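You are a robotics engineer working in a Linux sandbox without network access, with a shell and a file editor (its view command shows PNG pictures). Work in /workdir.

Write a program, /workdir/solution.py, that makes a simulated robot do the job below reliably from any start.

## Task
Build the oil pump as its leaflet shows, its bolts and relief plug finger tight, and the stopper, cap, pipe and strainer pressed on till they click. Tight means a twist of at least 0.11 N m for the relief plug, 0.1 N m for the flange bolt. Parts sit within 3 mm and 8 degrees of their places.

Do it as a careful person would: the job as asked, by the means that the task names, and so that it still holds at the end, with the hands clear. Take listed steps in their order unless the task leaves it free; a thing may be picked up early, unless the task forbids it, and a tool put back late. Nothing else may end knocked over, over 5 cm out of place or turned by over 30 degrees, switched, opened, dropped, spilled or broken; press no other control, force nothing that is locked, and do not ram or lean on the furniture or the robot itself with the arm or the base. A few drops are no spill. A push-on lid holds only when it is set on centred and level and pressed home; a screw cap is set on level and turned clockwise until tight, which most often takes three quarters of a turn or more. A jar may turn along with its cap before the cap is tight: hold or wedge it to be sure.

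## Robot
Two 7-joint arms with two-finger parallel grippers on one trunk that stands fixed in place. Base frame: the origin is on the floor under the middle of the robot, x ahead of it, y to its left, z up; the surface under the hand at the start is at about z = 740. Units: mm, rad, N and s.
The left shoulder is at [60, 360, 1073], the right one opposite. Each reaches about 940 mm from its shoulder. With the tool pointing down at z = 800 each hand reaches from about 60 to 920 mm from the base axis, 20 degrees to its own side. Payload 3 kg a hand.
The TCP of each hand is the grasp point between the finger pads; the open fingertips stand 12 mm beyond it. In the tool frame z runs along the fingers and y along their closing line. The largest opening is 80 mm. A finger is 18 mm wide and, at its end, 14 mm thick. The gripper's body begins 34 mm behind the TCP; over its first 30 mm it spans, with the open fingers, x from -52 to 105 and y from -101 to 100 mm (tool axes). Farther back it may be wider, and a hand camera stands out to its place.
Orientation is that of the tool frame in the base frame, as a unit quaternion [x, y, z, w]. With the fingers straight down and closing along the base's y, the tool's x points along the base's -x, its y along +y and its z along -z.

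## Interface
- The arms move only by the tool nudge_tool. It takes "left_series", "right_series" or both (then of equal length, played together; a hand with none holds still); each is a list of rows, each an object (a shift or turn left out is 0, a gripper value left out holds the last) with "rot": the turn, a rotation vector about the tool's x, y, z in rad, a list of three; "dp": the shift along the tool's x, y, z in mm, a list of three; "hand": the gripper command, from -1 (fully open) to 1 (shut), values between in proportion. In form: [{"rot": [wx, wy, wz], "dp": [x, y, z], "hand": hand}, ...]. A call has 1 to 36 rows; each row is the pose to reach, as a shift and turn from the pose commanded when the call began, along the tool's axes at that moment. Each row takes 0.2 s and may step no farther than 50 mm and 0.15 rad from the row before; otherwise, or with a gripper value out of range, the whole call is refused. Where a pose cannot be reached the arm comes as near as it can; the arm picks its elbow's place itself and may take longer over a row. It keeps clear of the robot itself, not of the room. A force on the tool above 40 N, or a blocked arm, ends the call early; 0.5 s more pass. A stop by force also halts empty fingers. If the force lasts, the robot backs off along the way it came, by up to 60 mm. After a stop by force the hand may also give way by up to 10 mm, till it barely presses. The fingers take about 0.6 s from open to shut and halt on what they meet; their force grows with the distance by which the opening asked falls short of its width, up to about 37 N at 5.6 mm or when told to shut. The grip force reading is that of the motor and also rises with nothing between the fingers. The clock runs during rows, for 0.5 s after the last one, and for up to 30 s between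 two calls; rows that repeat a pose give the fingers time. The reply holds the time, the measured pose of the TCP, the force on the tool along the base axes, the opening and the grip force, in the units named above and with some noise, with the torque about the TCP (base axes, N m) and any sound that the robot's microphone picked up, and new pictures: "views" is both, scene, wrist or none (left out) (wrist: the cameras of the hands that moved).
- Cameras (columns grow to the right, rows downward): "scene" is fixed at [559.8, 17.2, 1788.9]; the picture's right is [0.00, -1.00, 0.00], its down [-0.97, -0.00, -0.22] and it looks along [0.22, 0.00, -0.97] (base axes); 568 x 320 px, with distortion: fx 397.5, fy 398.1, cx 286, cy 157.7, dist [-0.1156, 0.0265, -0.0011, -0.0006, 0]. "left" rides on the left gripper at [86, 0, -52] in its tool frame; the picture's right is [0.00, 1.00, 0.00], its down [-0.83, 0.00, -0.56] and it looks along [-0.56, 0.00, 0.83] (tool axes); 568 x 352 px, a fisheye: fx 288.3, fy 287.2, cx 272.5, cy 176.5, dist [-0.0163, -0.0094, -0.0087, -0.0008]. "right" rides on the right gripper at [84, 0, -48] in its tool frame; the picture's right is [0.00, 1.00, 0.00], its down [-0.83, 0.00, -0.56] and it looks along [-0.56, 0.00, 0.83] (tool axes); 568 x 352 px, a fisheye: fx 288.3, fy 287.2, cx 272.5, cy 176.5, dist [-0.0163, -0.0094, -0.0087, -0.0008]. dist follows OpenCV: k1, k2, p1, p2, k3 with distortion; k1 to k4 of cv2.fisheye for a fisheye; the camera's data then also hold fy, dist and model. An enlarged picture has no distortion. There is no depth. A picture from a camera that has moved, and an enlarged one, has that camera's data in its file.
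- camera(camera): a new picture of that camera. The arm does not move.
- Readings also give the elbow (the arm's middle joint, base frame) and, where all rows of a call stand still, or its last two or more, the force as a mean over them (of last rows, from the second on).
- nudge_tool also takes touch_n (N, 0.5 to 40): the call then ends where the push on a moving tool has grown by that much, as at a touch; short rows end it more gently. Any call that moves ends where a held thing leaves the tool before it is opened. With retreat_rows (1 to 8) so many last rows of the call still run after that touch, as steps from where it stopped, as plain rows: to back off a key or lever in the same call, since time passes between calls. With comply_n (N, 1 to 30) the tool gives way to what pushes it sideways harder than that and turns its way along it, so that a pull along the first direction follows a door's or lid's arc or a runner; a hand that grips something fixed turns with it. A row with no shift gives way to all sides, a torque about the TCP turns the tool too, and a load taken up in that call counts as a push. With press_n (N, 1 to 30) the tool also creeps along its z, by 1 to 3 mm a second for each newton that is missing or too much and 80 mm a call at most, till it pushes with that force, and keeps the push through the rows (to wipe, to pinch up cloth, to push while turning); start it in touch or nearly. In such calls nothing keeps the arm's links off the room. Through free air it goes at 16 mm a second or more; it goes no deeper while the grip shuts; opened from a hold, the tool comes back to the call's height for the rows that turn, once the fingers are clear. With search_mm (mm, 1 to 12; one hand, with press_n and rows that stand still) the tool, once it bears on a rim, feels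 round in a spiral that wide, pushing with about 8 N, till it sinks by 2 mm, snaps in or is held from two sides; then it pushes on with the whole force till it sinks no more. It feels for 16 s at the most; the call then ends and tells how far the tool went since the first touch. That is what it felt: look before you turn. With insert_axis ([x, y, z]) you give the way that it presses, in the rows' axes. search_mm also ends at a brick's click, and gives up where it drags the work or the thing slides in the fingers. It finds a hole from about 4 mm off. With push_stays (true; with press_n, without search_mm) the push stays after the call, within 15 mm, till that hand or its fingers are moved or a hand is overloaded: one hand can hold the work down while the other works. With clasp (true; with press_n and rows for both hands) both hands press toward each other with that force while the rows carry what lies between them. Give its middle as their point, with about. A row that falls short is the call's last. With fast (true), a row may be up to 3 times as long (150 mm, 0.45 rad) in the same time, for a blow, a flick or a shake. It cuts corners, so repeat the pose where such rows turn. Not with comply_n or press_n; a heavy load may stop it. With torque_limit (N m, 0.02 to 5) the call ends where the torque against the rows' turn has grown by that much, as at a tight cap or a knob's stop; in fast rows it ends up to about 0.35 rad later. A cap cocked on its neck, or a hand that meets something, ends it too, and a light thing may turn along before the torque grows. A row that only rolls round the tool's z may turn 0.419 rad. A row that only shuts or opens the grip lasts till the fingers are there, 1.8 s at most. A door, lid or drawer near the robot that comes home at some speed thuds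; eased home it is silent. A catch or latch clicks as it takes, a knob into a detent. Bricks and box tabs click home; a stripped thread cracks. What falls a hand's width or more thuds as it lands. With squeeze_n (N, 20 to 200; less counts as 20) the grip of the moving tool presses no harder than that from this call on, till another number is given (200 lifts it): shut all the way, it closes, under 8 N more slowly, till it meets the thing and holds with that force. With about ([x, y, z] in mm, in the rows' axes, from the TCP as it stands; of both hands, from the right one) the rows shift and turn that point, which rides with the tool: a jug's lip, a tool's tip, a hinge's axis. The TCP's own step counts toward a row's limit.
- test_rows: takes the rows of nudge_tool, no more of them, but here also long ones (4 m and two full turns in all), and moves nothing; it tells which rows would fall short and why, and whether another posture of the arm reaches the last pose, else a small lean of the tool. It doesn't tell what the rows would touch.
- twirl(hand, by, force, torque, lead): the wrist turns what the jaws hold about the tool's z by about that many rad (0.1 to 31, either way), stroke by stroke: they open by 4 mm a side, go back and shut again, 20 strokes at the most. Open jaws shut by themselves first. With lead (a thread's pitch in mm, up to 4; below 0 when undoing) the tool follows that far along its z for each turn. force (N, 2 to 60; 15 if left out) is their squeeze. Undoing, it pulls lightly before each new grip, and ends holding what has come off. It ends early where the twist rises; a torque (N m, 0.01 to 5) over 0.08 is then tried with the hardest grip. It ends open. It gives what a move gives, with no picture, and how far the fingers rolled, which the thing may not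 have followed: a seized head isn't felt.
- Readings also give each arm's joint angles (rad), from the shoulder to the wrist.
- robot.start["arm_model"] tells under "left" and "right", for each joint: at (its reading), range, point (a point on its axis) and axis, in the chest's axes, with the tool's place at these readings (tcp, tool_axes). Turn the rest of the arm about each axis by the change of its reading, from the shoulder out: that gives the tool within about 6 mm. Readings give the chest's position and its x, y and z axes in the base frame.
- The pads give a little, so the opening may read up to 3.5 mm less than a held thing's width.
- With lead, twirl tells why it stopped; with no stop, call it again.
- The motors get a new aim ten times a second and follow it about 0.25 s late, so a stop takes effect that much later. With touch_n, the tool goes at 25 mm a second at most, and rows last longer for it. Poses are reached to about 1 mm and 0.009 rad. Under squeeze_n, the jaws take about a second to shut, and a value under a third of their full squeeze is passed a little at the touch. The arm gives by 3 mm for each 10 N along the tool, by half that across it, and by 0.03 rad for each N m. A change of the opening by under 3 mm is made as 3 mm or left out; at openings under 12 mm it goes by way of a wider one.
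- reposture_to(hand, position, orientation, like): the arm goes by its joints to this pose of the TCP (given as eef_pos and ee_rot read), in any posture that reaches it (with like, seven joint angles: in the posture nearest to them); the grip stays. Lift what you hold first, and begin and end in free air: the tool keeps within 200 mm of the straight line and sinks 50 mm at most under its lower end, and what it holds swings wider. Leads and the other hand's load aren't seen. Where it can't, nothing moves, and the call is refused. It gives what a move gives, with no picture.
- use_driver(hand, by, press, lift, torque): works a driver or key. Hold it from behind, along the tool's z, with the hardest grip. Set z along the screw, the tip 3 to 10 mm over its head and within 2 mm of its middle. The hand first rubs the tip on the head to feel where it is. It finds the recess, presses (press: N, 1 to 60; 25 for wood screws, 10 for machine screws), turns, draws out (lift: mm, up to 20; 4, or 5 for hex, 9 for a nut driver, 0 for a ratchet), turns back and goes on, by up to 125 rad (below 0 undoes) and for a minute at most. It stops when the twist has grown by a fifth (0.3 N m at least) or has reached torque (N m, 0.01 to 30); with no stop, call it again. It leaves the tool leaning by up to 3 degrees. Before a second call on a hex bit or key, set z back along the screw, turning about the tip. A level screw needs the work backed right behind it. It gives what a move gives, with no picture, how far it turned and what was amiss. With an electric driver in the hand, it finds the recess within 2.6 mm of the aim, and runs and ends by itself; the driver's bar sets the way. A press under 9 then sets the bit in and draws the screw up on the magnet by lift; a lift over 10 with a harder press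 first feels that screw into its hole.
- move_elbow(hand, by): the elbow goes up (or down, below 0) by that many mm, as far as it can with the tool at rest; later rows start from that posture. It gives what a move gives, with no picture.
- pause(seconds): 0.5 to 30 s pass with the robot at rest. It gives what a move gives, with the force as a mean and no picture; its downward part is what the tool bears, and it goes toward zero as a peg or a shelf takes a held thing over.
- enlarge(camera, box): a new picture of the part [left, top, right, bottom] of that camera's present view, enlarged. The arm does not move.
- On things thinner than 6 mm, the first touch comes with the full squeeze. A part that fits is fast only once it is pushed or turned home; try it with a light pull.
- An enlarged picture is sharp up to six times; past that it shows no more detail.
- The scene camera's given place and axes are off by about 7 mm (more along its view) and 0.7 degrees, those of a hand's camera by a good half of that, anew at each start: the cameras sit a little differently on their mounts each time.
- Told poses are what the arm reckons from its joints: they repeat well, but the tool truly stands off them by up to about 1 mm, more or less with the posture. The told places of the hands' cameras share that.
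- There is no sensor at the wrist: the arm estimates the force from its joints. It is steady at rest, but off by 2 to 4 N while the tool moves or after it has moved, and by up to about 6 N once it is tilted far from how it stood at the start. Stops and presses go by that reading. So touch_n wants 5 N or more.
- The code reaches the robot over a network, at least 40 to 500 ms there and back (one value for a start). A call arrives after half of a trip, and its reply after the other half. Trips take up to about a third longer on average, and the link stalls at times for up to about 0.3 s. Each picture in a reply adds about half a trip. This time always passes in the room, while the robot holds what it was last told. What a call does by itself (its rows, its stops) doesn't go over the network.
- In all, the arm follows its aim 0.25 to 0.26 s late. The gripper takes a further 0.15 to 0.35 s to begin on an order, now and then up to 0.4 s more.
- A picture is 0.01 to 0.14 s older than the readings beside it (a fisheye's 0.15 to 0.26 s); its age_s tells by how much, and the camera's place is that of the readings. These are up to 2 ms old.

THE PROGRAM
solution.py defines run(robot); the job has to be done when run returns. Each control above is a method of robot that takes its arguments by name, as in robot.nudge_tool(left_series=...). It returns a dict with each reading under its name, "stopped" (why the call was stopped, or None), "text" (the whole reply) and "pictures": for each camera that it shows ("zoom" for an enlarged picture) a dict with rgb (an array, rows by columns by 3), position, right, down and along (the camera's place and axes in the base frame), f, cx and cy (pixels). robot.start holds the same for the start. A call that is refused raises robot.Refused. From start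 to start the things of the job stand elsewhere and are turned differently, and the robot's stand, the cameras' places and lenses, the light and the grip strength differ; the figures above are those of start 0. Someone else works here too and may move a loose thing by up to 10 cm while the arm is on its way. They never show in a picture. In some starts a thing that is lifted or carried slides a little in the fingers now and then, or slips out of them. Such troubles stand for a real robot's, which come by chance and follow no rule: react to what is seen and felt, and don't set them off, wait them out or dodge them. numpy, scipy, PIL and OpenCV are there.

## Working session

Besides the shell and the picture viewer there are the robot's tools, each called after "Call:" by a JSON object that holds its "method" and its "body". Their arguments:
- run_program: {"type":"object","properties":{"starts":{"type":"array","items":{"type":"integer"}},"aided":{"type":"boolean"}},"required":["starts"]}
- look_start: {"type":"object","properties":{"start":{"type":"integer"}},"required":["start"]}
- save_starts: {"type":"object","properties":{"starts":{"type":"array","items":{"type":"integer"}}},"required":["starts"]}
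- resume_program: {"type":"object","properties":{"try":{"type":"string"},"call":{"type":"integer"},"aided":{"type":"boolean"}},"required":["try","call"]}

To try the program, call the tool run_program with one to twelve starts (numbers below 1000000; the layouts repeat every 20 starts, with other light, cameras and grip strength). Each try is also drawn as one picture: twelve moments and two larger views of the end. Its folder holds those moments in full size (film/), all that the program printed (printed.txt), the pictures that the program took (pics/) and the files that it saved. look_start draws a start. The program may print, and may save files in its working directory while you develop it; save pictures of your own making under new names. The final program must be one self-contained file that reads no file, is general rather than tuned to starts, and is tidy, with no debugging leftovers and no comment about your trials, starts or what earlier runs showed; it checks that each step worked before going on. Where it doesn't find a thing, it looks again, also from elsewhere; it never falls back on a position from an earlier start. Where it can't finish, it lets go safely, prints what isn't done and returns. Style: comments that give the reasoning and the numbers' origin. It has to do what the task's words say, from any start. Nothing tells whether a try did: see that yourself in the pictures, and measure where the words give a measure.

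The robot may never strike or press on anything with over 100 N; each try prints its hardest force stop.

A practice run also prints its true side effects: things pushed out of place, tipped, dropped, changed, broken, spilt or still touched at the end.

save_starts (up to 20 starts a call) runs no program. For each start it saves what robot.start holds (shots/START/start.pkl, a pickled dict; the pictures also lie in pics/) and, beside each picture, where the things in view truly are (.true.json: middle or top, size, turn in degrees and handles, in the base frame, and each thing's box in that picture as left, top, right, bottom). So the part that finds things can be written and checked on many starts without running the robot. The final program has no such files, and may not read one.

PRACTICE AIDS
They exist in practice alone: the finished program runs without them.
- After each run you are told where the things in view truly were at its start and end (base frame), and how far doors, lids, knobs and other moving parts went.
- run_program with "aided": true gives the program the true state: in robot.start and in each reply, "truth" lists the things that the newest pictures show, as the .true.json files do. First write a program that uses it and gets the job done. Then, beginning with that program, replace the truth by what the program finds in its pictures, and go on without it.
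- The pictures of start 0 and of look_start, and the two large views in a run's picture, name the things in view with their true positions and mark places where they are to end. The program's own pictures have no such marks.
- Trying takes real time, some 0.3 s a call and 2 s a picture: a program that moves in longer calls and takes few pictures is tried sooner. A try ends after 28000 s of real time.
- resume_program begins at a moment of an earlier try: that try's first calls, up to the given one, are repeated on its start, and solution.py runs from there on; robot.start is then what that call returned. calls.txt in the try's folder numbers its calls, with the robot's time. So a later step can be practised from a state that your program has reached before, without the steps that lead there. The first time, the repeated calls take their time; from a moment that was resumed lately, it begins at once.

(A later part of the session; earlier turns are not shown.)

```bash
cd /workdir; ls runs/018_start26 | head -50; cut -c1-200 runs/018_start26/out.txt | head -190
```

```text
calls.txt
film
film.png
out.txt
pics
printed.txt
solution.py
state_bolt1.pkl
state_bolt2.pkl
state_bolt3.pkl
state_bolt4.pkl
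state_calib.pkl
state_cap.pkl
state_collar.pkl
state_cover.pkl
state_dowel1.pkl
state_dowel2.pkl
state_gasket.pkl
state_long.pkl
state_pipe.pkl
state_plug.pkl
state_plunger.pkl
state_short.pkl
state_spring.pkl
state_sprocket.pkl
state_stopper.pkl
state_strainer.pkl
texts.txt
[20 50s] calib left [-1.82 -0.32  1.34] [-0.2   0.07  0.38] [779.15  49.67 800.44] -0.21 6 0.29
[42 100s] calib right [ 2.31  1.36 -3.  ] [-0.15 -0.03 -0.48] [779.85  49.81 801.29] -0.02 6 0.28
[45 107s] state calib
[45 107s] short plan -73.97 -40.0 -40.21 5
[51 115s]   seen [-0.67 -0.56  0.  ] 0.79 [-1.01 -0.48  0.  ] 0.82 [-0.96 -0.44  0.27] -0.14 0.76 ('true-', [0.7, -0.4, 1.6], 0, -90.0)
[53 122s]   grip None [0.06 0.04 0.05] 11.6 26.8 [ 0.1  0.5 -0.3]
[54 126s]   lifted None 11.6 [ 2.6  1.9 -3.1] 
[56 128s]   in hand [0.28 0.02 0.  ] 0.29 0.55 11.6 ('true-', [1.4, -0.6, 0.5], 0, -90.0)
[56 128s]   level 906.23 827.2 852.23
[62 140s]   in hand [0.34 0.03 0.  ] 0.31 0.53 11.6 ('true-', [1.4, -0.6, 1.1], 0, -90.0)
[63 148s]   lowered None top 20.27 off [ 0.12 -0.38] [0.5 2.  1.7] 11.6 
[65 154s]   left None [ 2.1  2.1 -0.5]
[67 156s]   height short 19.85 yaw -0.69 0.83 [([780.0, 31.0, 796.0], [770.0, 822.0], 0, -91.0)]
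[67 156s] state short
[67 157s] long plan -82.47 -10.0 -10.21 5
[74 166s]   seen [-0.72 -0.72  0.  ] 0.71 [-0.93 -0.78  0.  ] 0.58 [-1.32 -0.65  0.64] 0.07 0.63 ('true-', [0.7, -0.3, 1.6], 0, -90.0)
[76 172s]   grip None [ 0.32 -0.05 -0.02] 12.0 26.8 [-0.9  3.1  0.8]
[77 176s]   lifted None 12.0 [ 1.2  2.1 -2. ] 
[79 179s]   in hand [ 0.06 -0.38  0.  ] -0.22 0.73 12.0 ('true-', [1.2, -0.2, 1.3], 0, -90.0)
[79 179s]   level 893.16 862.6 887.16
[86 190s]   in hand [-0.69  0.4   0.  ] -0.28 0.73 12.0 ('true-', [1.2, 0.1, 0.5], 0, -90.0)
[87 200s]   lowered None top 60.54 off [-0.24 -0.41] [2.  0.5 1.1] 12.0 
[89 206s]   left None [ 1.1  2.7 -0.5]
[91 209s]   height long 60.31 yaw -0.11 0.41 [([780.0, 67.0, 816.0], [770.0, 862.0], 0, -91.0)]
[91 209s] state long
[91 210s] dowel1 plan -56.04 -10.0 -40.0 10
[98 221s]   seen [ 0.26 -0.8   0.  ] 0.92 [ 0.47 -1.1   0.  ] 0.92 [ 0.08 -0.9   0.25] 0.0 0.95 ('true-', [-0.3, 0.8, 1.1], 0, -90.0)
[101 225s]   grip None [-0.08 -0.1   0.03] 6.8 26.7 [0.3 1.5 0.5]
[102 227s]   lifted None 6.8 [-0.6  2.1 -0.4] 
[104 230s]   in hand [ 2.21 -0.09  0.  ] 0.0 0.55 6.8 ('true-', [0.3, 0.7, 2.6], 0, -90.0)
[104 230s]   level 896.85 809.6 830.85
[110 246s]   in hand [1.42 0.49 0.  ] 0.0 0.52 6.8 ('true-', [0.5, 0.5, 2.9], 0, -120.0)
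[111 252s]   lowered stopped in row 5 (~ the force on the tool chang top 18.45 off [ 0.96 -0.49] [ 1.9  1.2 -1. ] 6.8 
[112 261s]   press 12 14.75 [ 1.06 -0.59] [ 1.   1.3 10.2] 
[116 271s]   height dowel1 15.72 yaw 0.0 0.86 [([780.0, -1.0, 806.0], [796.0, 817.0], 0, -121.0)]
[118 276s]   push -40.0 6 stopped in row 5 (~ the force on the tool chang [0.39 0.42 4.13] [1.3 1.8 1. ] 0.0
[119 283s]   push 15 [ 1.29 -0.07  3.83] [-0.4  2.6 13.5] 
[120 291s]   push 30 [1.69 0.23 3.33] [-9.8  8.1 30.3] 
[123 297s]   height dowel1 14.75 yaw 0.0 0.29 [([780.0, -2.0, 805.0], [794.0, 816.0], 5, -119.0)]
[123 297s] state dowel1
[123 299s] dowel2 plan -63.45 0.0 60.0 0
[130 309s]   seen [-0.03 -0.51  0.  ] 0.92 [ 0.49 -0.63  0.  ] 0.97 [-0.37 -0.58  0.68] 0.0 0.94 ('true-', [0.0, 0.5, 1.1], 0, -90.0)
[132 315s]   grip None [ 0.27 -0.32  0.08] 7.0 27.2 [ 1.9 -1.3  2.3]
[133 319s]   lifted None 7.0 [ 1.   0.3 -1.5] 
[135 322s]   in hand [ 0.15 -0.08  0.  ] 0.0 0.67 7.0 ('true-', [0.7, 0.4, 1.1], 0, -90.0)
[135 322s]   level 835.52 808.5 829.52
[140 335s]   in hand [0.48 0.16 0.  ] 0.0 0.67 7.0 ('true-', [0.5, 0.2, 1.3], 1, -30.0)
[141 343s]   lowered stopped in row 5 (~ the force on the tool chang top 19.77 off [ 0.13 -0.6 ] [0.7 1.5 0.7] 7.0 
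[142 349s]   press 12 19.67 [ 0.33 -0.6 ] [-5.1  3.7 12.2] 
[146 360s]   height dowel2 19.68 yaw 0.0 0.28 [([781.0, 100.0, 811.0], [800.0, 821.0], 1, -30.0)]
[148 366s]   push 80.0 0 None [-0.04  0.03  7.96] [1.7 1.8 2.7] 0.0
[149 375s]   push 15 [ 1.06 -0.27  3.66] [-1.   2.2 13.9] 
[150 384s]   push 30 [ 1.16 -0.17  3.26] [-7.6  5.5 30. ] 
[153 392s]   height dowel2 13.89 yaw 0.0 0.2 [([780.0, 101.0, 805.0], [794.0, 815.0], 4, -31.0)]
[153 392s] state dowel2
[153 393s] plunger plan -42.67 20.0 -30.0 14
[160 403s]   seen [-0.27 -0.38  0.  ] 0.95 [ 0.55 -0.33  0.  ] 0.95 [-0.68 -0.62  0.67] 0.0 0.96 ('true-', [0.3, 0.4, 1.6], 0, -90.0)
[162 409s]   grip None [0.38 0.12 0.47] 12.5 26.4 [-0.5  1.1  0.2]
[163 412s]   lifted None 12.5 [ 1.7  2.3 -1.7] 
[165 415s]   in hand [-0.46  0.02  0.  ] 0.0 0.77 12.5 ('true-', [1.6, 1.2, 0.9], 0, -90.0)
[165 415s]   level 901.23 812.2 853.23
[170 427s]   in hand [-0.83  0.6   0.  ] 0.0 0.75 12.5 ('true-', [0.9, 0.5, 0.4], 0, -140.0)
[171 431s]   lowered None top 29.17 off [ 0.25 -0.27] [0.6 1.8 0.9] 12.5 
[173 436s]   left None [ 1.1  1.7 -0.4]
[175 438s]   height plunger 26.54 yaw 0.0 0.19 [([780.0, -46.0, 781.0], [770.0, 792.0], 0, -138.0)]
[175 438s] state plunger
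[175 439s] spring plan -44.47 -20.0 -30.0 14
[182 451s]   seen [-1.01 -0.55  0.  ] 0.8 [-1.9  -0.33  0.  ] 0.69 [-0.49 -0.75 -0.82] 0.0 0.77 ('true-', [1.0, 0.5, 1.1], 0, -90.0)
[184 457s]   grip None [0.41 0.35 0.14] 11.3 17.6 [1.5 3.6 0.8]
[185 460s]   lifted None 11.3 [ 0.5  0.9 -0.3] 
[187 463s]   in hand [0.97 0.11 0.  ] 0.0 0.45 11.3 ('true-', [1.4, 0.7, 2.4], 1, -90.0)
[187 463s]   level 901.9 812.4 853.9
[193 478s]   in hand [0.05 0.08 0.  ] 0.0 0.37 11.3 ('true-', [0.9, 0.1, 1.6], 1, -101.0)
[194 482s]   lowered None top 28.9 off [ 0.38 -0.15] [ 1.9  0.2 -0.1] 11.3 
[196 487s]   left None [-0.1  0.2  0.2]
[198 489s]   height spring 27.32 yaw 0.0 0.19 [([780.0, -47.0, 803.0], [792.0, 815.0], 0, -87.0)]
[198 489s] state spring
[198 490s] plug plan -53.37 0.0 -30.0 14
[205 501s]   seen [-0.21 -0.52  0.  ] 0.89 [ 0.88 -1.04  0.  ] 0.77 [-0.61 -0.59  0.69] -0.1 0.79 ('true-', [0.2, 0.5, 1.6], 0, -90.0)
[207 507s]   grip None [-0.09  0.29  0.45] 18.2 26.4 [ 1.   0.  -0.8]
[208 510s]   lifted None 18.2 [2.8 0.7 0.3] 
[210 513s]   in hand [ 0.5  -0.01  0.  ] -0.59 0.77 18.2 ('true-', [0.5, 0.6, 0.3], 0, -90.0)
[210 513s]   level 897.71 808.5 849.71
[216 536s]   in hand [0.59 0.04 0.  ] -0.19 0.76 18.2 ('true-', [1.2, 0.6, 1.1], 0, -120.0)
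[217 544s]   lowered stopped in row 3 (~ the force on the tool chang top 40.49 off [ 0.28 -0.42] [ 0.3  2.8 -0.1] 18.2 
[218 554s]    stroke None yaw -75.53 z 5.79 F [ 3.3 -3.7  1.2] T [-0.17  0.1   0.12] 0.03 18.2
[220 562s]   left None [-0.2  1.3 -0.5]
[222 565s]   height plug 40.5 yaw -17.12 0.74 [([780.0, -46.0, 832.0], [821.0, 842.0], 0, -166.0)]
[222 565s] state plug
[224 570s] gasket plan 0 90 90 12
[230 578s]   seen [-0.12 -0.41  0.  ] 0.88 [-0.07 -0.03  0.  ] 0.88 [-0.2  -0.5   0.31] -0.03 0.89 ('true-', [0.1, 0.4, 0.7], 0, -90.0)
[232 589s]   grip None [-0.65 -0.01 -0.11] 37.2 16.3 [-1.8  0.2  2.2]
[233 594s]   lifted None 37.2 [-0.6  0.8 -1.1] 
[235 597s]   in hand [ 0.87 -0.58  0.  ] 0.04 0.81 37.2 ('true-', [0.8, 1.0, 0.5], 0, -90.0)
[235 597s]   level 881.81 795.3 875.81
[241 616s]   in hand [-0.17 -0.24  0.  ] -0.35 0.64 37.2 ('true-', [0.3, 0.2, 0.1], 0, -90.0)
[242 631s]   lowered stopped in row 20 ~ the force on the tool chang top 11.34 off [0.6  0.09] [-2.4  0.2 -0.1] 37.0 
[244 636s]   left None [ 0.2  1.1 -0.8]
[246 638s]   height gasket -0.35 yaw 0.04 0.21 [([780.0, 50.0, 810.0], [802.0, 818.0], 7, -90.0)]
[246 638s] state gasket
[246 638s] cover plan 0 0 0 15
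[253 649s]   seen [ 0.12 -0.38  0.  ] 0.73 [ 0.91 -0.46  0.  ] 0.63 [-0.1  -0.37  0.33] -0.04 0.76 ('true-', [-0.1, 0.4, 0.7], 0, -90.0)
[255 662s]   grip None [ 0.2  -0.03 -0.24] 59.5 26.7 [-1.7 -0.2  0.9]
[256 668s]   lifted None 59.5 [ 0.1  0.8 -5.2] 
[258 672s]   in hand [0.09 0.14 0.  ] -0.48 0.45 59.5 ('true-', [0.1, 0.5, 0.7], 0, -90.0)
[258 672s]   level 899.97 804.9 893.97
[264 689s]   in hand [0.98 0.17 0.  ] -0.29 0.45 59.5 ('true-', [-0.0, 0.6, 0.2], 1, -90.0)
[265 713s]   lowered stopped in row 20 ~ the force on the tool chang top 40.53 off [ 0.35 -0.11] [-0.9  1.3 -2.5] 59.5 
[266 744s]   lowered None top 27.63 off [-0.15 -0.11] [-2.9 -1.8  0.9] 59.5 
[268 772s]   left None [-0.4  0.4 -1.3]
[270 774s]   height cover 27.75 yaw 0.47 0.55 [([780.0, 50.0, 817.0], [804.0, 830.0], 0, -90.0)]
[270 774s] state cover
[272 781s] bolt1 plan -67.45 0.0 -20.0 0
[278 791s]   seen [-0.45 -0.66  0.  ] 0.96 [ 0.19 -0.63  0.  ] 0.92 [-0.95 -0.66  0.93] -0.34 0.94 ('true-', [0.5, 0.7, 1.6], 0, -90.0)
[280 810s]   grip None [ 0.45 -0.14 -0.77] 12.2 27.6 [1.7 3.1 1.4]
[281 822s]   lifted None 12.2 [2.7 2.4 0.3] 
[283 825s]   in hand [0.4  0.19 0.  ] 1.31 0.73 12.2 ('true-', [1.5, 0.7, 0.3], 1, -90.0)
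[283 825s]   level 864.17 819.4 858.17
[288 836s]   in hand [-0.06  0.39  0.  ] 0.46 0.7 12.2 ('true-', [1.0, 1.1, 0.9], 1, -110.0)
[289 876s]   lowered stopped in row 9 (~ the force on the tool chang top 33.13 off [-0.37 -0.22] [0.7 3.9 2. ] 12.2 
[290 932s]    stroke None yaw -65.25 z 8.03 F [-2.4 -0.1 -0.4] T [-0.29  0.07  0.12] -0.15 12.2
[292 958s]   left None [ 0.6  1.8 -1.8]
[294 961s]   height bolt1 32.85 yaw -5.16 0.99 [([750.0, 98.0, 816.0], [798.0, 834.0], 0, -155.0)]
[294 961s] state bolt1
[294 961s] bolt2 plan -49.06 0.0 -20.0 18
[301 970s]   seen [-0.04 -0.59  0.  ] 0.91 [ 0.7  -0.84  0.  ] 0.8 [-0.49 -0.69  0.6 ] -0.05 0.88 ('true-', [0.0, 0.6, 1.6], 0, -90.0)
[303 990s]   grip None [ 0.29  0.09 -0.54] 12.2 27.5 [ 0.7  2.7 -0.3]
[304 1000s]   lifted None 12.2 [ 0.5  2.1 -0.6] 
[306 1003s]   in hand [ 1.01 -0.52  0.  ] -2.04 0.7 12.2 ('true-', [0.8, 0.1, 0.9], 1, -90.0)
[306 1003s]   level 914.6 821.0 860.6
[312 1019s]   in hand [ 0.1  -0.31  0.  ] -1.48 0.69 12.2 ('true-', [0.2, -0.4, 0.8], 1, -110.0)
[313 1043s]   lowered stopped in row 9 (~ the force on the tool chang top 32.5 off [ 0.18 -0.47] [1.2 1.7 1.5] 12.2 
[314 1083s]    stroke None yaw -65.77 z 7.4 F [ 2.2 -0.1  0.4] T [-0.06  0.32  0.04] -0.08 12.2
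[316 1099s]   left None [ 1.8  2.8 -0.9]
[318 1102s]   height bolt2 32.38 yaw -6.11 0.94 [([810.0, 2.0, 816.0], [798.0, 834.0], 0, -155.0)]
[318 1102s] state bolt2
[318 1103s] bolt3 plan -59.9 0.0 0.0 5
[325 1116s]   seen [-0.16 -0.51  0.  ] 0.9 [ 0.33 -0.65  0.  ] 0.87 [-0.5  -0.59  0.63] -0.06 0.92 ('true-', [0.2, 0.5, 1.6], 0, -90.0)
[327 1130s]   grip None [-0.2   0.39  0.39] 12.1 26.5 [1.5 1.9 2.6]
[328 1137s]   lifted None 12.1 [ 2.4  3.2 -1.5] 
[330 1140s]   in hand [ 0.64 -0.61  0.  ] -4.38 0.61 12.1 ('true-', [0.6, 0.1, 1.3], 2, -90.0)
[330 1140s]   level 866.07 820.0 860.07
[335 1151s]   in hand [ 1.67 -0.28  0.  ] -2.14 0.65 12.1 ('true-', [0.9, 0.5, 1.2], 2, -91.0)
[336 1175s]   lowered stopped in row 10 ~ the force on the tool chang top 32.33 off [-0.05 -0.56] [1.6 2.3 2.5] 12.1 
[337 1211s]    stroke None yaw -45.34 z 7.23 F [ 5.2 -1.6  0.8] T [0.04 0.61 0.  ] -0.01 12.0
[339 1230s]   left None [ 1.1 -0.2 -1.3]
[341 1233s]   height bolt3 32.58 yaw 15.06 0.9 [([810.0, 98.0, 816.0], [798.0, 834.0], 0, -135.0)]
[341 1233s] state bolt3
[341 1235s] bolt4 plan -65.33 0.0 -20.0 0
[348 1247s]   seen [ 0.   -0.55  0.  ] 0.94 [ 0.76 -0.71  0.  ] 0.85 [-0.66 -0.64  1.2 ] -0.18 0.93 ('true-', [-0.0, 0.6, 1.6], 0, -90.0)
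[351 1259s]   grip None [-0.24  0.44 -0.34] 12.2 26.8 [1.6 1.8 0.4]
[352 1265s]   lifted None 12.2 [ 0.8  2.8 -0.6] 
[354 1267s]   in hand [-0.88 -0.18  0.  ] -2.36 0.56 12.2 ('true-', [0.8, 0.1, 0.3], 1, -90.0)
[354 1267s]   level 870.6 819.7 858.6
[363 1281s]   in hand [-0.03 -0.43  0.  ] -2.35 0.59 12.2 ('true-', [0.1, 0.3, 0.7], 1, -111.0)
[364 1299s]   lowered stopped in row 10 ~ the force on the tool chang top 33.2 off [-0.15 -0.06] [0.4 1.  1.3] 12.2 
[365 1331s]    stroke None yaw -65.41 z 8.0 F [1.6 2.5 0.1] T [-0.21  0.3   0.01] 0.12 12.2
[367 1340s]   left None [ 0.9  2.  -1.3]
[369 1344s]   height bolt4 32.69 yaw -4.23 0.94 [([750.0, 2.0, 816.0], [798.0, 834.0], 0, -155.0)]
[369 1344s] state bolt4
[369 1345s] stopper plan -62.56 0.0 -20.0 14
[376 1358s]   seen [ 0.11 -0.89  0.  ] 0.97 [ 0.83 -0.7   0.  ] 0.98 [-0.26 -0.83  0.58] 0.0 0.98 ('true-', [-0.1, 0.9, 1.1], 0, -90.0)
[378 1364s]   grip None [0.26 0.03 0.05] 16.9 27.1 [2.7 2.2 0.7]
[379 1370s]   lifted None 16.9 [ 2.3  3.5 -3.6] 
[381 1373s]   in hand [-0.17 -0.04  0.  ] 0.0 0.7 16.9 ('true-', [0.6, 0.9, 0.5], 0, -90.0)
[381 1373s]   level 869.32 806.6 845.32
[387 1386s]   in hand [0.4  0.14 0.  ] 0.0 0.38 16.9 ('true-', [0.5, 0.9, 1.1], 1, -110.0)
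[388 1411s]   lowered stopped in row 5 (~ the force on the tool chang top 32.29 off [ 0.22 -0.15] [1.  3.2 2.3] 16.9 
[389 1440s]   press 12 31.98 [ 0.22 -0.25] [-2.6  3.7 11.7] 
[393 1471s]   height stopper 32.65 yaw 0.0 0.4 [([818.0, 50.0, 824.0], [815.0, 834.0], 0, -110.0)]
[395 1487s]   push -20.0 9 stopped in row 5 (~ the force on the tool chang [0.01 0.53 4.21] [0.2 1.  0.9] 0.0
[396 1521s]   push 15 [0.31 0.23 3.71] [-6.1  4.2 13.8] 
[397 1551s]   push 30 [0.01 0.13 2.91] [-14.1   7.2  29.5] heard: snap
[398 1575s]   push hard stopped in row 4 (~ the force on the tool passe [1.31 0.23 3.91] [1.2 1.8 1.7] stops so far: 1, the hardest at 44 N
stopped in row 4 (left hand): the force on the tool passed its limit at 44 N (the readings are from after the stop); the commanded pose is now the measured one
[401 1588s]   height stopper 31.55 yaw 0.0 0.54 [([819.0, 50.0, 823.0], [814.0, 833.0], 0, -110.0)]
[401 1588s] state stopper
[403 1593s] collar plan -45.89 0.0 20.0 14
[409 1604s]   seen [ 0.1  -0.36  0.  ] 0.92 [ 1.26 -0.29  0.  ] 0.88 [-0.38 -0.36  0.85] 0.0 0.94 ('true-', [-0.1, 0.4, 0.7], 0, -90.0)
[412 1622s]   grip None [ 0.38 -0.14 -0.16] 21.2 26.7 [-0.7  1.7 -0.1]
[413 1632s]   lifted None 21.2 [-0.9  0.1 -2.4] stops so far: 1, the hardest at 44 N
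[415 1635s]   in hand [1.55 0.49 0.  ] 0.0 0.85 21.2 ('true-', [0.3, 0.1, 0.2], 1, -90.0)
[415 1635s]   level 886.95 793.0 880.95
[420 1646s]   in hand [0.25 0.36 0.  ] 0.0 0.89 21.2 ('true-', [0.1, 0.2, -0.5], 0, -70.0)
[421 1659s]   lowered None top 38.55 off [0.29 0.06] [-0.7  0.8  2.5] 21.2 stops so far: 1, the hardest at 44 N
[423 1697s]   left None [-0.7  1.6 -2.2]
[425 1699s]   height collar 38.44 yaw 0.0 0.69 [([780.0, 68.0, 835.0], [830.0, 840.0], 0, -71.0)]
[425 1699s] state collar
[425 1699s] sprocket plan -65.19 40.0 39.98 18
[432 1708s]   seen [0.16 0.09 0.  ] 0.71 [1.3  0.67 0.  ] 0.71 [-0.24 -0.32  0.8 ] -0.16 0.78 ('true-', [-0.2, -0.1, 0.2], 0, -90.0)
```

```bash
cd /workdir; cut -c1-200 runs/018_start26/out.txt | sed -n 191,260p; grep -n "stopped\|heard" runs/018_start26/texts.txt | cut -c1-260 | sed 's/^[0-9]*://' | sed -E 's/[0-9.-]+/N/g' | sort | uniq -c; cat runs/018_start26/printed.txt | tail -20 | cut -c1-400; grep -h "twirl" runs/017_start2[2-5]/out.txt | cut -c1-400 | head -20
```

```text
[434 1725s]   grip None [0.44 0.52 0.11] 43.0 27.1 [-1.7 -0.8  1.5]
[435 1732s]   lifted None 43.0 [-1.   0.8 -1.9] stops so far: 1, the hardest at 44 N
[437 1735s]   in hand [-0.73  0.1   0.  ] -0.05 0.82 43.0 ('true-', [0.6, 0.2, 0.0], 0, -90.0)
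[437 1735s]   level 887.59 792.8 881.59
[442 1746s]   in hand [-0.78  0.11  0.  ] -0.01 0.87 43.0 ('true-', [0.2, -0.1, -0.2], 0, -90.0)
[443 1765s]   lowered None top 49.51 off [-0.18 -0.15] [-0.9  0.8  2.4] 42.8 stops so far: 1, the hardest at 44 N
[445 1778s]   left None [-2.1  0.9 -2.5]
[447 1781s]   height sprocket 49.28 yaw 0.31 0.68 [([780.0, 68.0, 845.0], [840.0, 851.0], 0, -90.0)]
[447 1781s] state sprocket
[447 1781s] cap plan -45.61 10.0 30.0 18
[453 1790s]   seen [ 0.26 -0.13  0.  ] 0.97 [1.29 0.11 0.  ] 0.99 [-0.18 -0.17  0.74] 0.0 0.98 None
[455 1794s]   grip None [ 0.08  0.47 -0.72] 19.1 27.4 [-1.  -0.4  0.6]
[456 1797s]   lifted None 19.1 [-2.  -0.7 -3.8] stops so far: 1, the hardest at 44 N
[458 1800s]   in hand [1.41 0.02 0.  ] 0.0 0.82 19.1 None
[458 1800s]   level 887.76 793.6 881.76
[464 1815s]   in hand [0.52 0.32 0.  ] 0.0 0.8 19.1 None
[465 1825s]   lowered None top 64.74 off [0.4  0.01] [-1.9  1.5  4. ] 19.1 stops so far: 1, the hardest at 44 N
[466 1843s]   press 12 64.54 [0.7  0.01] [-3.6 -0.1 11.7] stops so far: 1, the hardest at 44 N
[470 1867s]   height cap 65.25 yaw 0.0 0.96 []
[472 1878s]   push 30.0 15 stopped in row 5 (~ the force on the tool chang [ 0.04 -0.26  4.12] [-1.2  0.3  0.9] 0.0
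[473 1900s]   push 15 [0.44 0.05 2.82] [-4.3 -3.7 12.9] heard: snap
stops so far: 1, the hardest at 44 N
[474 1925s]   push 30 [0.54 0.05 2.62] [-9.5 -7.1 29.2] stops so far: 1, the hardest at 44 N
[475 1949s]   push hard stopped in row 5 (~ the force on the tool passe [1.84 0.05 3.02] [-3.5 -0.6  2.2] stops so far: 2, the hardest at 44 N
stopped in row 5 (right hand): the force on the tool passed its limit at 42 N (the readings are from after the stop); the commanded pose is now the measured one
[478 1962s]   height cap 64.26 yaw 0.0 0.99 []
[478 1962s] state cap
[479 1966s] pipe plan -85.1 0.0 -20.0 0
[485 1975s]   seen [ 0.28 -0.82  0.  ] 0.66 [ 0.58 -0.88  0.  ] 0.46 [-1.32 -0.95  1.83] 0.0 0.63 None
[487 1994s]   grip None [0.02 0.22 0.16] 16.0 27.0 [1.1 2.3 1. ]
[488 2004s]   lifted None 16.0 [-0.4  3.  -0.2] stops so far: 2, the hardest at 44 N
[490 2008s]   in hand [ 1.52 -0.29  0.  ] 0.0 0.67 16.0 None
[490 2008s]   level 917.6 841.8 881.6
[495 2041s]   in hand [1.41 0.33 0.  ] 0.0 0.61 16.0 None
[496 2077s]   lowered None top 77.8 off [-0.26 -0.41] [0.9 1.7 6.6] 16.0 stops so far: 2, the hardest at 44 N
[497 2101s]   press 12 77.7 [ 0.14 -0.51] [-0.4  2.2 11.2] stops so far: 2, the hardest at 44 N
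[501 2129s]   height pipe 79.27 yaw 0.0 0.56 []
[503 2138s]   push -20.0 0 stopped in row 5 (~ the force on the tool chang [-0.05 -0.11  2.26] [0.6 1.8 1.1] 0.0
[504 2164s]   push 15 [ 1.25 -0.7   2.26] [-0.9  2.6 14.2] stops so far: 2, the hardest at 44 N
[505 2195s]   push 30 [ 1.05 -0.51  1.16] [-8.7  6.1 29.2] heard: snap
stops so far: 2, the hardest at 44 N
[506 2222s]   push hard stopped in row 4 (~ the force on the tool passe [ 2.25 -0.6   1.26] [-0.5  2.2  2.3] stops so far: 3, the hardest at 44 N
stopped in row 4 (left hand): the force on the tool passed its limit at 42 N (the readings are from after the stop); the commanded pose is now the measured one
[509 2235s]   height pipe 78.23 yaw 0.0 0.62 []
[509 2235s] state pipe
[510 2237s] strainer plan -79.96 10.0 30.0 5
[516 2245s]   seen [ 0.98 -0.1   0.  ] 0.67 [2.36 0.29 0.  ] 0.87 [ 1.5  -0.03 -1.34] 0.0 0.64 None
[518 2266s]   grip None [-0.4  -0.57  0.12] 43.1 27.0 [0.6 0.4 0.7]
[519 2273s]   lifted None 43.1 [-0.6  0.6 -4.1] stops so far: 3, the hardest at 44 N
[521 2275s]   in hand [ 0.42 -0.    0.  ] 0.0 0.59 43.1 None
[521 2275s]   level 912.14 799.7 906.14
[526 2287s]   in hand [-0.11 -0.51  0.  ] 0.0 0.49 43.1 None
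[527 2298s]   lowered stopped in row 5 (~ the force on the tool chang top 97.96 off [ 0.18 -0.27] [-0.6 -0.8  1.1] 43.1 
[528 2321s]   press 12 97.96 [ 0.28 -0.17] [-4.9 -3.5 11.2] stops so far: 3, the hardest at 44 N
[532 2346s]   height strainer 94.27 yaw 0.0 0.1 []
[534 2349s]   push 30.0 3 None [-0.6  -0.2   1.73] [-2.2  0.4 -1. ] 0.0
[535 2361s]   push 15 [ -0.6   -0.   -12.27] [-4.2 -1.5  9.4] stops so far: 3, the hardest at 44 N
[536 2389s]   push 30 [ -0.5    0.1  -12.47] [-12.6  -6.8  28.7] stops so far: 3, the hardest at 44 N
[537 2419s]   push hard stopped in row 5 (~ the force on the tool passe [  0.5    0.5  -12.07] [-0.5  0.8  1.3] stops so far: 4, the hardest at 44 N
stopped in row 5 (right hand): the force on the tool passed its limit at 43 N (the readings are from after the stop); the commanded pose is now the measured one
[540 2433s]   height strainer 95.47 yaw 0.0 0.1 []
[540 2433s] state strainer
      3 heard: snap
      1 heard: thud
     11 stopped in row N (left hand): the force on the tool changed by as much as was asked; the commanded pose now lies on the row's line, as far along as the tool got
      2 stopped in row N (left hand): the force on the tool passed its limit at N N (the readings are from after the stop); the commanded pose is now the measured one
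      4 stopped in row N (right hand): the force on the tool changed by as much as was asked; the commanded pose now lies on the row's line, as far along as the tool got
      2 stopped in row N (right hand): the force on the tool passed its limit at N N (the readings are from after the stop); the commanded pose is now the measured one
[215 686s]   twirl {'by': 31, 'force': 15, 'torque': 0.2, 'lead': 1.5} [780.  -46.1 840.4] -87.25 -0.31 32.6 [-1.8  2.4  1.4] [-0.17 -0.11  0.17] 355.2 fingers rolled: 17.628
[222 826s]   twirl {'by': 31, 'force': 15, 'torque': 0.2, 'lead': 1.5} [780.4 -45.8 839.2] 29.66 -0.3 33.6 [-1.4  1.3  0.5] [-0.05 -0.14  0.1 ] 401.8 fingers rolled: 6.458
[300 1926s]   twirl {'by': 31, 'force': 15, 'torque': 0.2, 'lead': 1.25} [750.8  97.4 835. ] 129.18 0.09 22.4 [-0.1 -1.4  0.7] [ 0.16 -0.03  0.16] 566.5 fingers rolled: 19.373
[215 711s]   twirl {'by': 31, 'force': 15, 'torque': 0.2, 'lead': 1.5} [781.1 -47.6 841.4] -77.09 0.39 32.5 [-1.8  2.3  1.2] [-0.23 -0.16  0.13] 370.9 fingers rolled: 17.453
[221 849s]   twirl {'by': 31, 'force': 15, 'torque': 0.2, 'lead': 1.5} [781.  -47.  839.7] 28.6 0.06 33.6 [-0.4 -0.6 -0.7] [ 0.13 -0.18  0.04] 416.9 fingers rolled: 6.912
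[297 1854s]   twirl {'by': 31, 'force': 15, 'torque': 0.2, 'lead': 1.25} [751.4  98.  838. ] 129.18 0.31 22.4 [-1.3 -1.1 -1.4] [ 0.25 -0.15 -0.04] 586.4 fingers rolled: 11.746
[208 772s]   twirl {'by': 31, 'force': 15, 'torque': 0.2, 'lead': 1.5} [780.1 -45.8 840.7] -87.08 0.32 32.5 [-1.5  1.   1.4] [-0.43 -0.29  0.2 ] 398.4 fingers rolled: 17.628
[215 907s]   twirl {'by': 31, 'force': 15, 'torque': 0.2, 'lead': 1.5} [780.3 -45.8 839.2] 29.43 -0.19 33.6 [1.  1.6 2.7] [-0.46  0.09 -0.09] 446.4 fingers rolled: 6.458
[294 1991s]   twirl {'by': 31, 'force': 15, 'torque': 0.2, 'lead': 1.25} [749.7  98.6 834.1] 129.18 0.31 22.4 [-0.3  0.6  0.2] [-0.04 -0.19  0.02] 631.1 fingers rolled: 19.373
[211 689s]   twirl {'by': 31, 'force': 15, 'torque': 0.2, 'lead': 1.5} [779.9 -46.5 841. ] -76.77 -0.43 32.7 [-0.2  1.3 -0.3] [-0.28 -0.07  0.09] 346.5 fingers rolled: 17.453
[220 829s]   twirl {'by': 31, 'force': 15, 'torque': 0.2, 'lead': 1.5} [780.4 -46.3 840.3] 28.49 -0.14 33.4 [-0.4  1.5 -0.1] [-0.27  0.04 -0.16] 394.2 fingers rolled: 6.929
[299 1830s]   twirl {'by': 31, 'force': 15, 'torque': 0.2, 'lead': 1.25} [750.3  97.  836.7] 129.08 -0.37 22.0 [2.2 1.9 0.3] [-0.33  0.18  0.04] 559.0 fingers rolled: 19.373
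```

```bash
cd /workdir; cat dev/pics.py; python3 dev/pics.py 018_start26 4 0.7 66 114 122 174 197 221 245 269 293 400 424 464 2>&1 | tail -3; ls runs/018_start26/pics | head -20; cat dev/x_mech.py | head -80
```

```text
# usage: pics.py RUN cols scale call...   (montage of the pictures taken at/just before these calls; a-b = all between)
import sys,glob,os,re
from PIL import Image, ImageDraw
def table(run):
    run=glob.glob(f'/workdir/runs/{run}*')[0] if not os.path.isdir(run) else run
    calls=[int(l.split()[1]) for l in open(run+'/texts.txt') if re.match(r'=== \d+ (enlarge|camera)',l)]
    files=[f for f in sorted(glob.glob(run+'/pics/*.png'),key=lambda f:int(os.path.basename(f).split('_')[0])) if not os.path.basename(f).startswith('000')]
    return dict(zip(calls,files[-len(calls):]))
if __name__=='__main__':
    T=table(sys.argv[1]); cols=int(sys.argv[2]); sc=float(sys.argv[3]); sel=[]
    for a in sys.argv[4:]:
        if '-' in a: lo,hi=map(int,a.split('-')); sel+=[c for c in T if lo<=c<=hi]
        else: sel.append(max(c for c in T if c<=int(a)))
    w=int(568*sc); W=Image.new('RGB',(w*min(cols,len(sel)),w*((len(sel)+cols-1)//cols)))
    for k,c in enumerate(sel):
        i=Image.open(T[c]).convert('RGB'); i=i.resize((int(i.width*sc),int(i.height*sc)),Image.LANCZOS)
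        ImageDraw.Draw(i).text((3,3),str(c),fill=(255,0,255)); W.paste(i,(w*(k%cols),w*(k//cols)))
    W.save('/workdir/m0.png')
000_left.json
000_left.png
000_right.json
000_right.png
000_scene.json
000_scene.png
005_zoom.json
005_zoom.png
009_zoom.json
009_zoom.png
013_zoom.json
013_zoom.png
017_zoom.json
017_zoom.png
021_zoom.json
021_zoom.png
025_zoom.json
025_zoom.png
026_left.json
026_left.png

@dataclass
class Part:
    name: str
    shape: object
    side: str
    floor: float
    height: float
    width: float
    bite: float
    seat: tuple
    mouth: float
    home: tuple

PARTS = [
    Part("short", SHORT_GEAR, "left", TRAY, 42, 12, 17, (0, -18, 20), 0, (835, 318)),
    Part("long", LONG_GEAR, "left", TRAY, 82, 12, 22, (0, 18, 60), 0, (835, 240)),
    Part("dowel1", DOWEL, "left", TRAY, 15, 8, 8, (0, -51, 10), 0, (775, 344)),
    Part("dowel2", DOWEL, "left", TRAY, 15, 8, 8, (0, 51, 10), 0, (720, 344)),
    Part("plunger", PLUNGER, "left", TRAY, 16, 14, 8, (0, -97, 28), 18, (775, 240)),
    Part("spring", SPRING, "left", TRAY, 17, 12, 8, (0, -97, 28), 18, (775, 292)),
    Part("plug", PLUG, "left", TRAY, 14, 19, 9.5, (0, -97, 32), 18, (775, 395)),
    Part("gasket", GASKET, "right", MAT, 10, 38, 5, (0, 0, 2), 60, (695, -168)),
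    Part("cover", COVER, "right", MAT, 26, 60, 11, (0, 0, 28), 60, (835, -168)),
    Part("bolt1", BOLT, "left", TRAY, 25, 13, 7.5, (-30, 48, 25), 14, (720, 240)),
    Part("bolt2", BOLT, "left", TRAY, 25, 13, 7.5, (30, -48, 25), 14, (720, 292)),
    Part("bolt3", BOLT, "left", TRAY, 25, 13, 7.5, (30, 48, 25), 14, (668, 240)),
    Part("bolt4", BOLT, "left", TRAY, 25, 13, 7.5, (-30, -48, 25), 14, (668, 292)),
    Part("stopper", STOPPER, "left", TRAY, 12, 18, 9, (38, 0, 29), 17, (720, 395)),
    Part("collar", COLLAR, "right", MAT, 10, 22, 8, (0, 18, 38), 60, (850, -272)),
    Part("sprocket", SPROCKET, "right", MAT, 11, 43, 9, (0, 18, 49), 60, (780, -295)),
    Part("cap", CAP, "right", MAT, 14, 20, 11, (0, 18, 63), 60, (850, -326)),
    Part("pipe", PIPE, "left", TRAY, 61, 15.4, 20, (-38, 0, 76), 17, (835, 395)),
    Part("strainer", STRAINER, "right", MAT, 23, 45, 11, (-38, 0, 90), 76, (690, -295)),
]
P = {p.name: p for p in PARTS}

def skin(shape, pose):
    if isinstance(shape, Plate):
        pts = np.vstack([shape.fixed[:, :3], np.column_stack([shape.patch[:, :2], np.full(len(shape.patch), shape.face_z)])])
    else:
        r, z = shape.profile.T
        pts = np.vstack([shape.fixed[:, :3]] + [ring(np.interp(-d, -z, r), d)[::2, :3] for d in np.arange(0, z[-1], -6)])
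    return pose.of(pts)

def drop(tilt):
    return FINGERTIP * np.cos(np.radians(tilt)) + FINGER_HALF_WIDTH * abs(np.sin(np.radians(tilt)))

def cost(arm, at, yaw, tilt, gap, points):
    spare = arm.spare_reach(at, yaw, tilt)
    if spare < 12:
        return np.inf
    room = clearance(at, yaw, tilt, gap, points)
    return (np.inf if room < 1 else 0) + 0.5 * abs(tilt) - 3 * min(room, 10) - 0.4 * min(spare, 35) + 0.04 * abs(yaw - arm.bearing(at))

def near(points, at):
    return points[(np.hypot(*(points - at)[:, :2].T) < 130) & (points[:, 2] > at[2] - 25)]

def plan(arm, part, pose, seat, points, yaws=None):
    best = (np.inf,)
    period = part.shape.period
    for tilt in (0, 5, 10, 14, 18, 22):
        up = UP * (drop(tilt) - part.bite)
        picks = np.arange(-180, 181, 10.) if yaws is None else yaws
        a = np.array([cost(arm, pose.at + up, y, tilt, part.width + 10, near(points, pose.at)) for y in picks])
        turns = np.arange(-180, 181, 10.) if period in (None, 60) else seat.yaw - pose.yaw + np.arange(-360, 361, period)
        for i in np.argsort(a)[:6]:
            for t in turns:
                c = a[i] + 0.03 * abs(t) + cost(arm, seat.at + up, picks[i] + t, tilt, part.width + 6, near(points, seat.at))
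                if c < best[0]: best = (c, picks[i], picks[i] + t, tilt)
    return best

def truth(arm, word):
    return [(t["centre"], t["foot_top_z"], t["tilt"], t["yaw"]) for t in arm.reply.get("truth", []) if word in t["name"]] if isinstance(arm.reply.get("truth"), list) else arm.reply.get("truth")

def world(arm, done, skip):
    pts = [skin(TOWER_SHAPE, Pose(arm.pump.of((*TOWER, TOWER_TOP)))), skin(BODY, arm.pump)]
    for p in PARTS:
        if p.name == skip or (p.name in ("plunger", "spring") and p.name in done): continue
        pts.append(skin(p.shape, Pose(arm.pump.of(p.seat), arm.pump.axes) if p.name in done else Pose(vec(*p.home, arm.pump.at[2] + p.floor + p.height))))
```

View /workdir/m0.png

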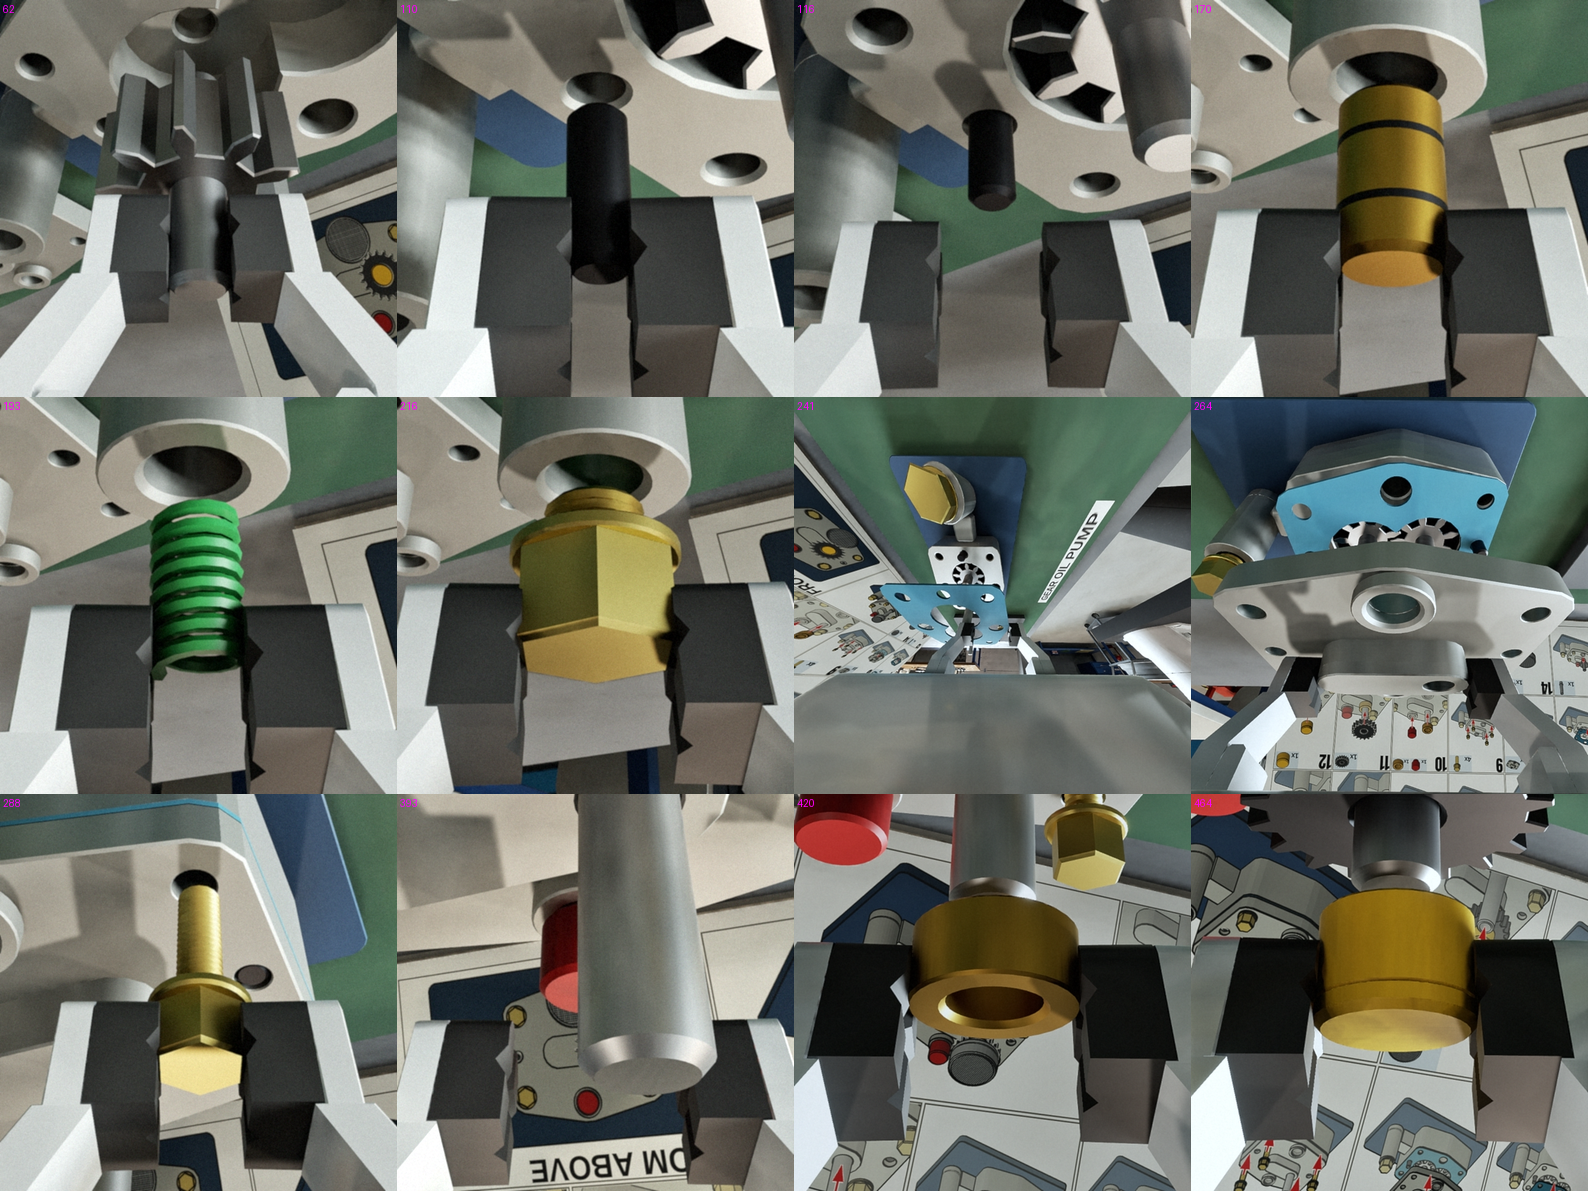

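```bash
cd /workdir; grep -A22 "twirl" runs/017_start22/texts.txt | grep -v "^left\|^right\|^chest\|^clock" | cut -c1-420 | head -40; grep -h "height plug\|height bolt" runs/017_start2*/out.txt | cut -c1-150
```

```text
=== 215 twirl {'hand': 'right', 'by': 31, 'force': 15, 'torque': 0.2, 'lead': 1.5}
fingers rolled: 17.628
--
=== 222 twirl {'hand': 'right', 'by': 31, 'force': 15, 'torque': 0.2, 'lead': 1.5}
fingers rolled: 6.458
--
=== 300 twirl {'hand': 'left', 'by': 31, 'force': 15, 'torque': 0.2, 'lead': 1.25}
fingers rolled: 19.373
[205 489s]   height plug 40.75 yaw -13.9 0.81 [([780.0, -46.0, 832.0], [821.0, 842.0], 0, -165.0)]
[211 497s]   height plug 39.9 yaw -13.72 0.91 [([780.0, -46.0, 832.0], [821.0, 842.0], 0, -165.0)]
[219 695s]   height plug 35.8 yaw -7.77 0.88 [([780.0, -46.0, 827.0], [817.0, 838.0], 0, -99.0)]
[226 832s]   height plug 34.62 yaw -29.87 0.91 [([780.0, -46.0, 826.0], [816.0, 836.0], 0, -120.0)]
[292 1107s]   height bolt1 32.82 yaw -5.31 0.99 [([750.0, 98.0, 816.0], [798.0, 834.0], 0, -155.0)]
[297 1114s]   height bolt1 32.96 yaw -3.87 0.93 [([750.0, 98.0, 816.0], [798.0, 834.0], 0, -155.0)]
[207 525s]   height plug 40.64 yaw -17.49 0.66 [([780.0, -46.0, 832.0], [821.0, 842.0], 0, -165.0)]
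[213 533s]   height plug 40.23 yaw -13.95 0.9 [([780.0, -46.0, 832.0], [821.0, 842.0], 0, -165.0)]
[219 721s]   height plug 36.26 yaw 3.98 0.93 [([780.0, -46.0, 828.0], [817.0, 838.0], 0, -87.0)]
[225 855s]   height plug 34.59 yaw -28.79 0.88 [([780.0, -46.0, 826.0], [816.0, 836.0], 0, -120.0)]
[290 1111s]   height bolt1 32.78 yaw -9.16 0.61 [([750.0, 98.0, 816.0], [798.0, 834.0], 0, -155.0)]
[295 1119s]   height bolt1 32.43 yaw -5.35 0.92 [([750.0, 98.0, 816.0], [798.0, 834.0], 0, -155.0)]
[200 560s]   height plug 40.9 yaw -16.76 0.74 [([780.0, -46.0, 832.0], [821.0, 842.0], 0, -165.0)]
[206 570s]   height plug 40.22 yaw -13.24 0.77 [([780.0, -46.0, 832.0], [821.0, 842.0], 0, -165.0)]
[212 780s]   height plug 36.1 yaw -8.46 0.92 [([780.0, -46.0, 827.0], [817.0, 838.0], 0, -98.0)]
[219 913s]   height plug 34.79 yaw -28.61 0.83 [([780.0, -46.0, 826.0], [816.0, 836.0], 0, -120.0)]
[287 1222s]   height bolt1 32.83 yaw -5.36 0.98 [([750.0, 98.0, 816.0], [798.0, 834.0], 0, -155.0)]
[292 1229s]   height bolt1 32.54 yaw -1.66 0.72 [([750.0, 98.0, 816.0], [798.0, 834.0], 0, -155.0)]
[201 492s]   height plug 40.66 yaw -17.1 0.69 [([780.0, -46.0, 832.0], [821.0, 842.0], 0, -165.0)]
[207 502s]   height plug 40.39 yaw -14.21 0.93 [([780.0, -46.0, 832.0], [821.0, 842.0], 0, -165.0)]
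[215 697s]   height plug 36.42 yaw 3.98 0.88 [([780.0, -46.0, 828.0], [817.0, 838.0], 0, -86.0)]
[224 835s]   height plug 34.76 yaw 29.33 0.91 [([780.0, -46.0, 826.0], [816.0, 836.0], 0, -120.0)]
[292 1087s]   height bolt1 32.75 yaw -4.15 0.93 [([750.0, 98.0, 816.0], [798.0, 834.0], 0, -155.0)]
[297 1094s]   height bolt1 32.44 yaw -4.33 0.93 [([750.0, 98.0, 816.0], [798.0, 834.0], 0, -155.0)]
```

```bash
cd /workdir; for d in runs/01[6789]_start*; do n=$(grep -c "left the tool" $d/texts.txt 2>/dev/null); echo "$d $n"; grep -B3 -A1 "DROPPED [a-su-z]" $d/out.txt | cut -c1-190; done 2>/dev/null | head -120
```

```text
runs/016_start21 0
runs/016_start35 0
runs/016_start47 0
runs/017_start22 0
runs/017_start23 1
runs/017_start24 0
runs/017_start25 0
runs/018_start26 0
runs/018_start27 0
runs/018_start28 1
[56 124s]   in hand [ 1.05 -0.49  0.  ] 0.09 0.53 11.5 ('true-', [0.3, -0.7, 0.9], 0, -90.0)
[56 124s]   level 906.84 827.4 852.84
[58 132s]   carry stopped in row 9 (~ the held thing left the too
[58 132s]   DROPPED short [795.5 118.9 906.5] 0.0 heard: thud
stopped in row 9 (left hand): the held thing left the tool; the commanded pose is now the measured one
runs/018_start29 0
runs/018_start30 1
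[82 203s]   in hand [ 0.27 -0.09  0.  ] -0.11 0.81 12.0 ('true-', [1.0, -1.2, 0.7], 0, -90.0)
[82 203s]   level 893.35 862.9 887.35
[83 206s]   carry stopped in row 2 (~ the held thing left the too
[83 206s]   DROPPED long [833.3 240.7 893.2] 0.0 stopped in row 2 (~ the held thing left the too
[87 211s]   DROPPED truth [([835.0, 239.0, 802.0], 0, -90.0)]
runs/018_start31 0
runs/018_start32 0
runs/018_start33 1
[292 888s]   in hand [ 0.68 -0.06  0.  ] -1.85 0.72 12.2 ('true-', [0.3, 0.4, -1.0], 1, -90.0)
[292 888s]   level 866.32 821.1 860.32
[294 895s]   carry stopped in row 3 (~ the held thing left the too
[294 895s]   DROPPED bolt1 [733.1 178.8 865.9] 0.0 stopped in row 3 (~ the held thing left the too
[298 902s]   DROPPED truth [([725.0, 215.0, 784.0], 0, -93.0), ([720.0, 292.0, 773.0], 0, -90.0), ([668.0, 240.0, 773.0], 0, -90.0), ([668.0, 292.0, 773.0], 0, -90.0)]
runs/018_start34 3
[51 116s]   seen [0.42 0.61 0.  ] 0.85 [0.34 0.52 0.  ] 0.85 [0.1  0.78 0.4 ] -0.02 0.85 ('true-', [-0.4, -1.6, -0.6], 0, -90.0)
[53 124s]   grip None [ 0.1   0.52 -0.32] 11.5 36.9 [1.  0.2 1.8]
[54 129s]   lifted stopped in row 3 (~ the held thing left the too 0.0 [ 0.2  0.2 -0.9] stopped in row 3 (~ the held thing left the too
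[54 129s]   DROPPED short [835.4 319.3 829.2] 0.0 stopped in row 3 (~ the held thing left the too
[58 136s]   DROPPED truth [([835.0, 318.0, 782.0], 0, -93.0)]
--
[125 326s]   in hand [-0.21  0.07  0.  ] 0.0 0.6 6.8 ('true-', [-1.0, 0.1, -0.6], 0, -90.0)
[125 327s]   level 837.19 810.8 831.19
[127 335s]   carry stopped in row 11 ~ the held thing left the too
[127 335s]   DROPPED dowel2 [779.5 101.1 837.7] 0.0 stopped in row 11 ~ the held thing left the too
[131 341s]   DROPPED truth [([781.0, -2.0, 806.0], 6, -126.0), ([777.0, 113.0, 772.0], 0, -30.0)]
--
[137 351s]   seen [1.08 0.41 0.  ] 0.94 [1.65 0.39 0.  ] 0.99 [0.76 0.2  0.5 ] 0.0 0.96 ('true-', [-1.1, -0.4, -0.6], 0, -90.0)
[139 358s]   grip None [ 0.34 -0.4  -0.31] 12.4 36.8 [ 1.  -2.3  1.4]
[140 364s]   lifted stopped in row 3 (~ the held thing left the too 0.0 [ 1.1 -0.6 -1.2] stopped in row 3 (~ the held thing left the too
[140 364s]   DROPPED plunger [775.7 239.9 813.6] 0.0 stopped in row 3 (~ the held thing left the too
[144 370s]   DROPPED truth [([775.0, 244.0, 772.0], 67, -90.0)]
--
[403 1741s]   seen [-0.11 -0.2   0.  ] 0.69 [5.54 4.01 0.  ] 0.03 [-1.25 -1.04  2.1 ] -0.32 0.46 ('true-', [59.1, 50.2, 0.3], 0, -86.0)
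[405 1745s]   grip None [ 0.11 -0.1  -0.66] 0.0 26.4 [ 1.  -0.3 -0.1]
[406 1746s]   lifted None 0.0 [-0.5 -0.7 -0.5] stops so far: 1, the hardest at 43 N
[406 1746s]   DROPPED sprocket [ 779.8 -295.5  792.3] 0.0 stops so far: 1, the hardest at 43 N
[410 1750s]   DROPPED truth [([839.0, -245.0, 757.0], 0, -86.0)]
runs/018_start36 0
runs/019_start37 0
runs/019_start38 0
runs/019_start39 0
runs/019_start40 0
runs/019_start41 0
runs/019_start42 0
```

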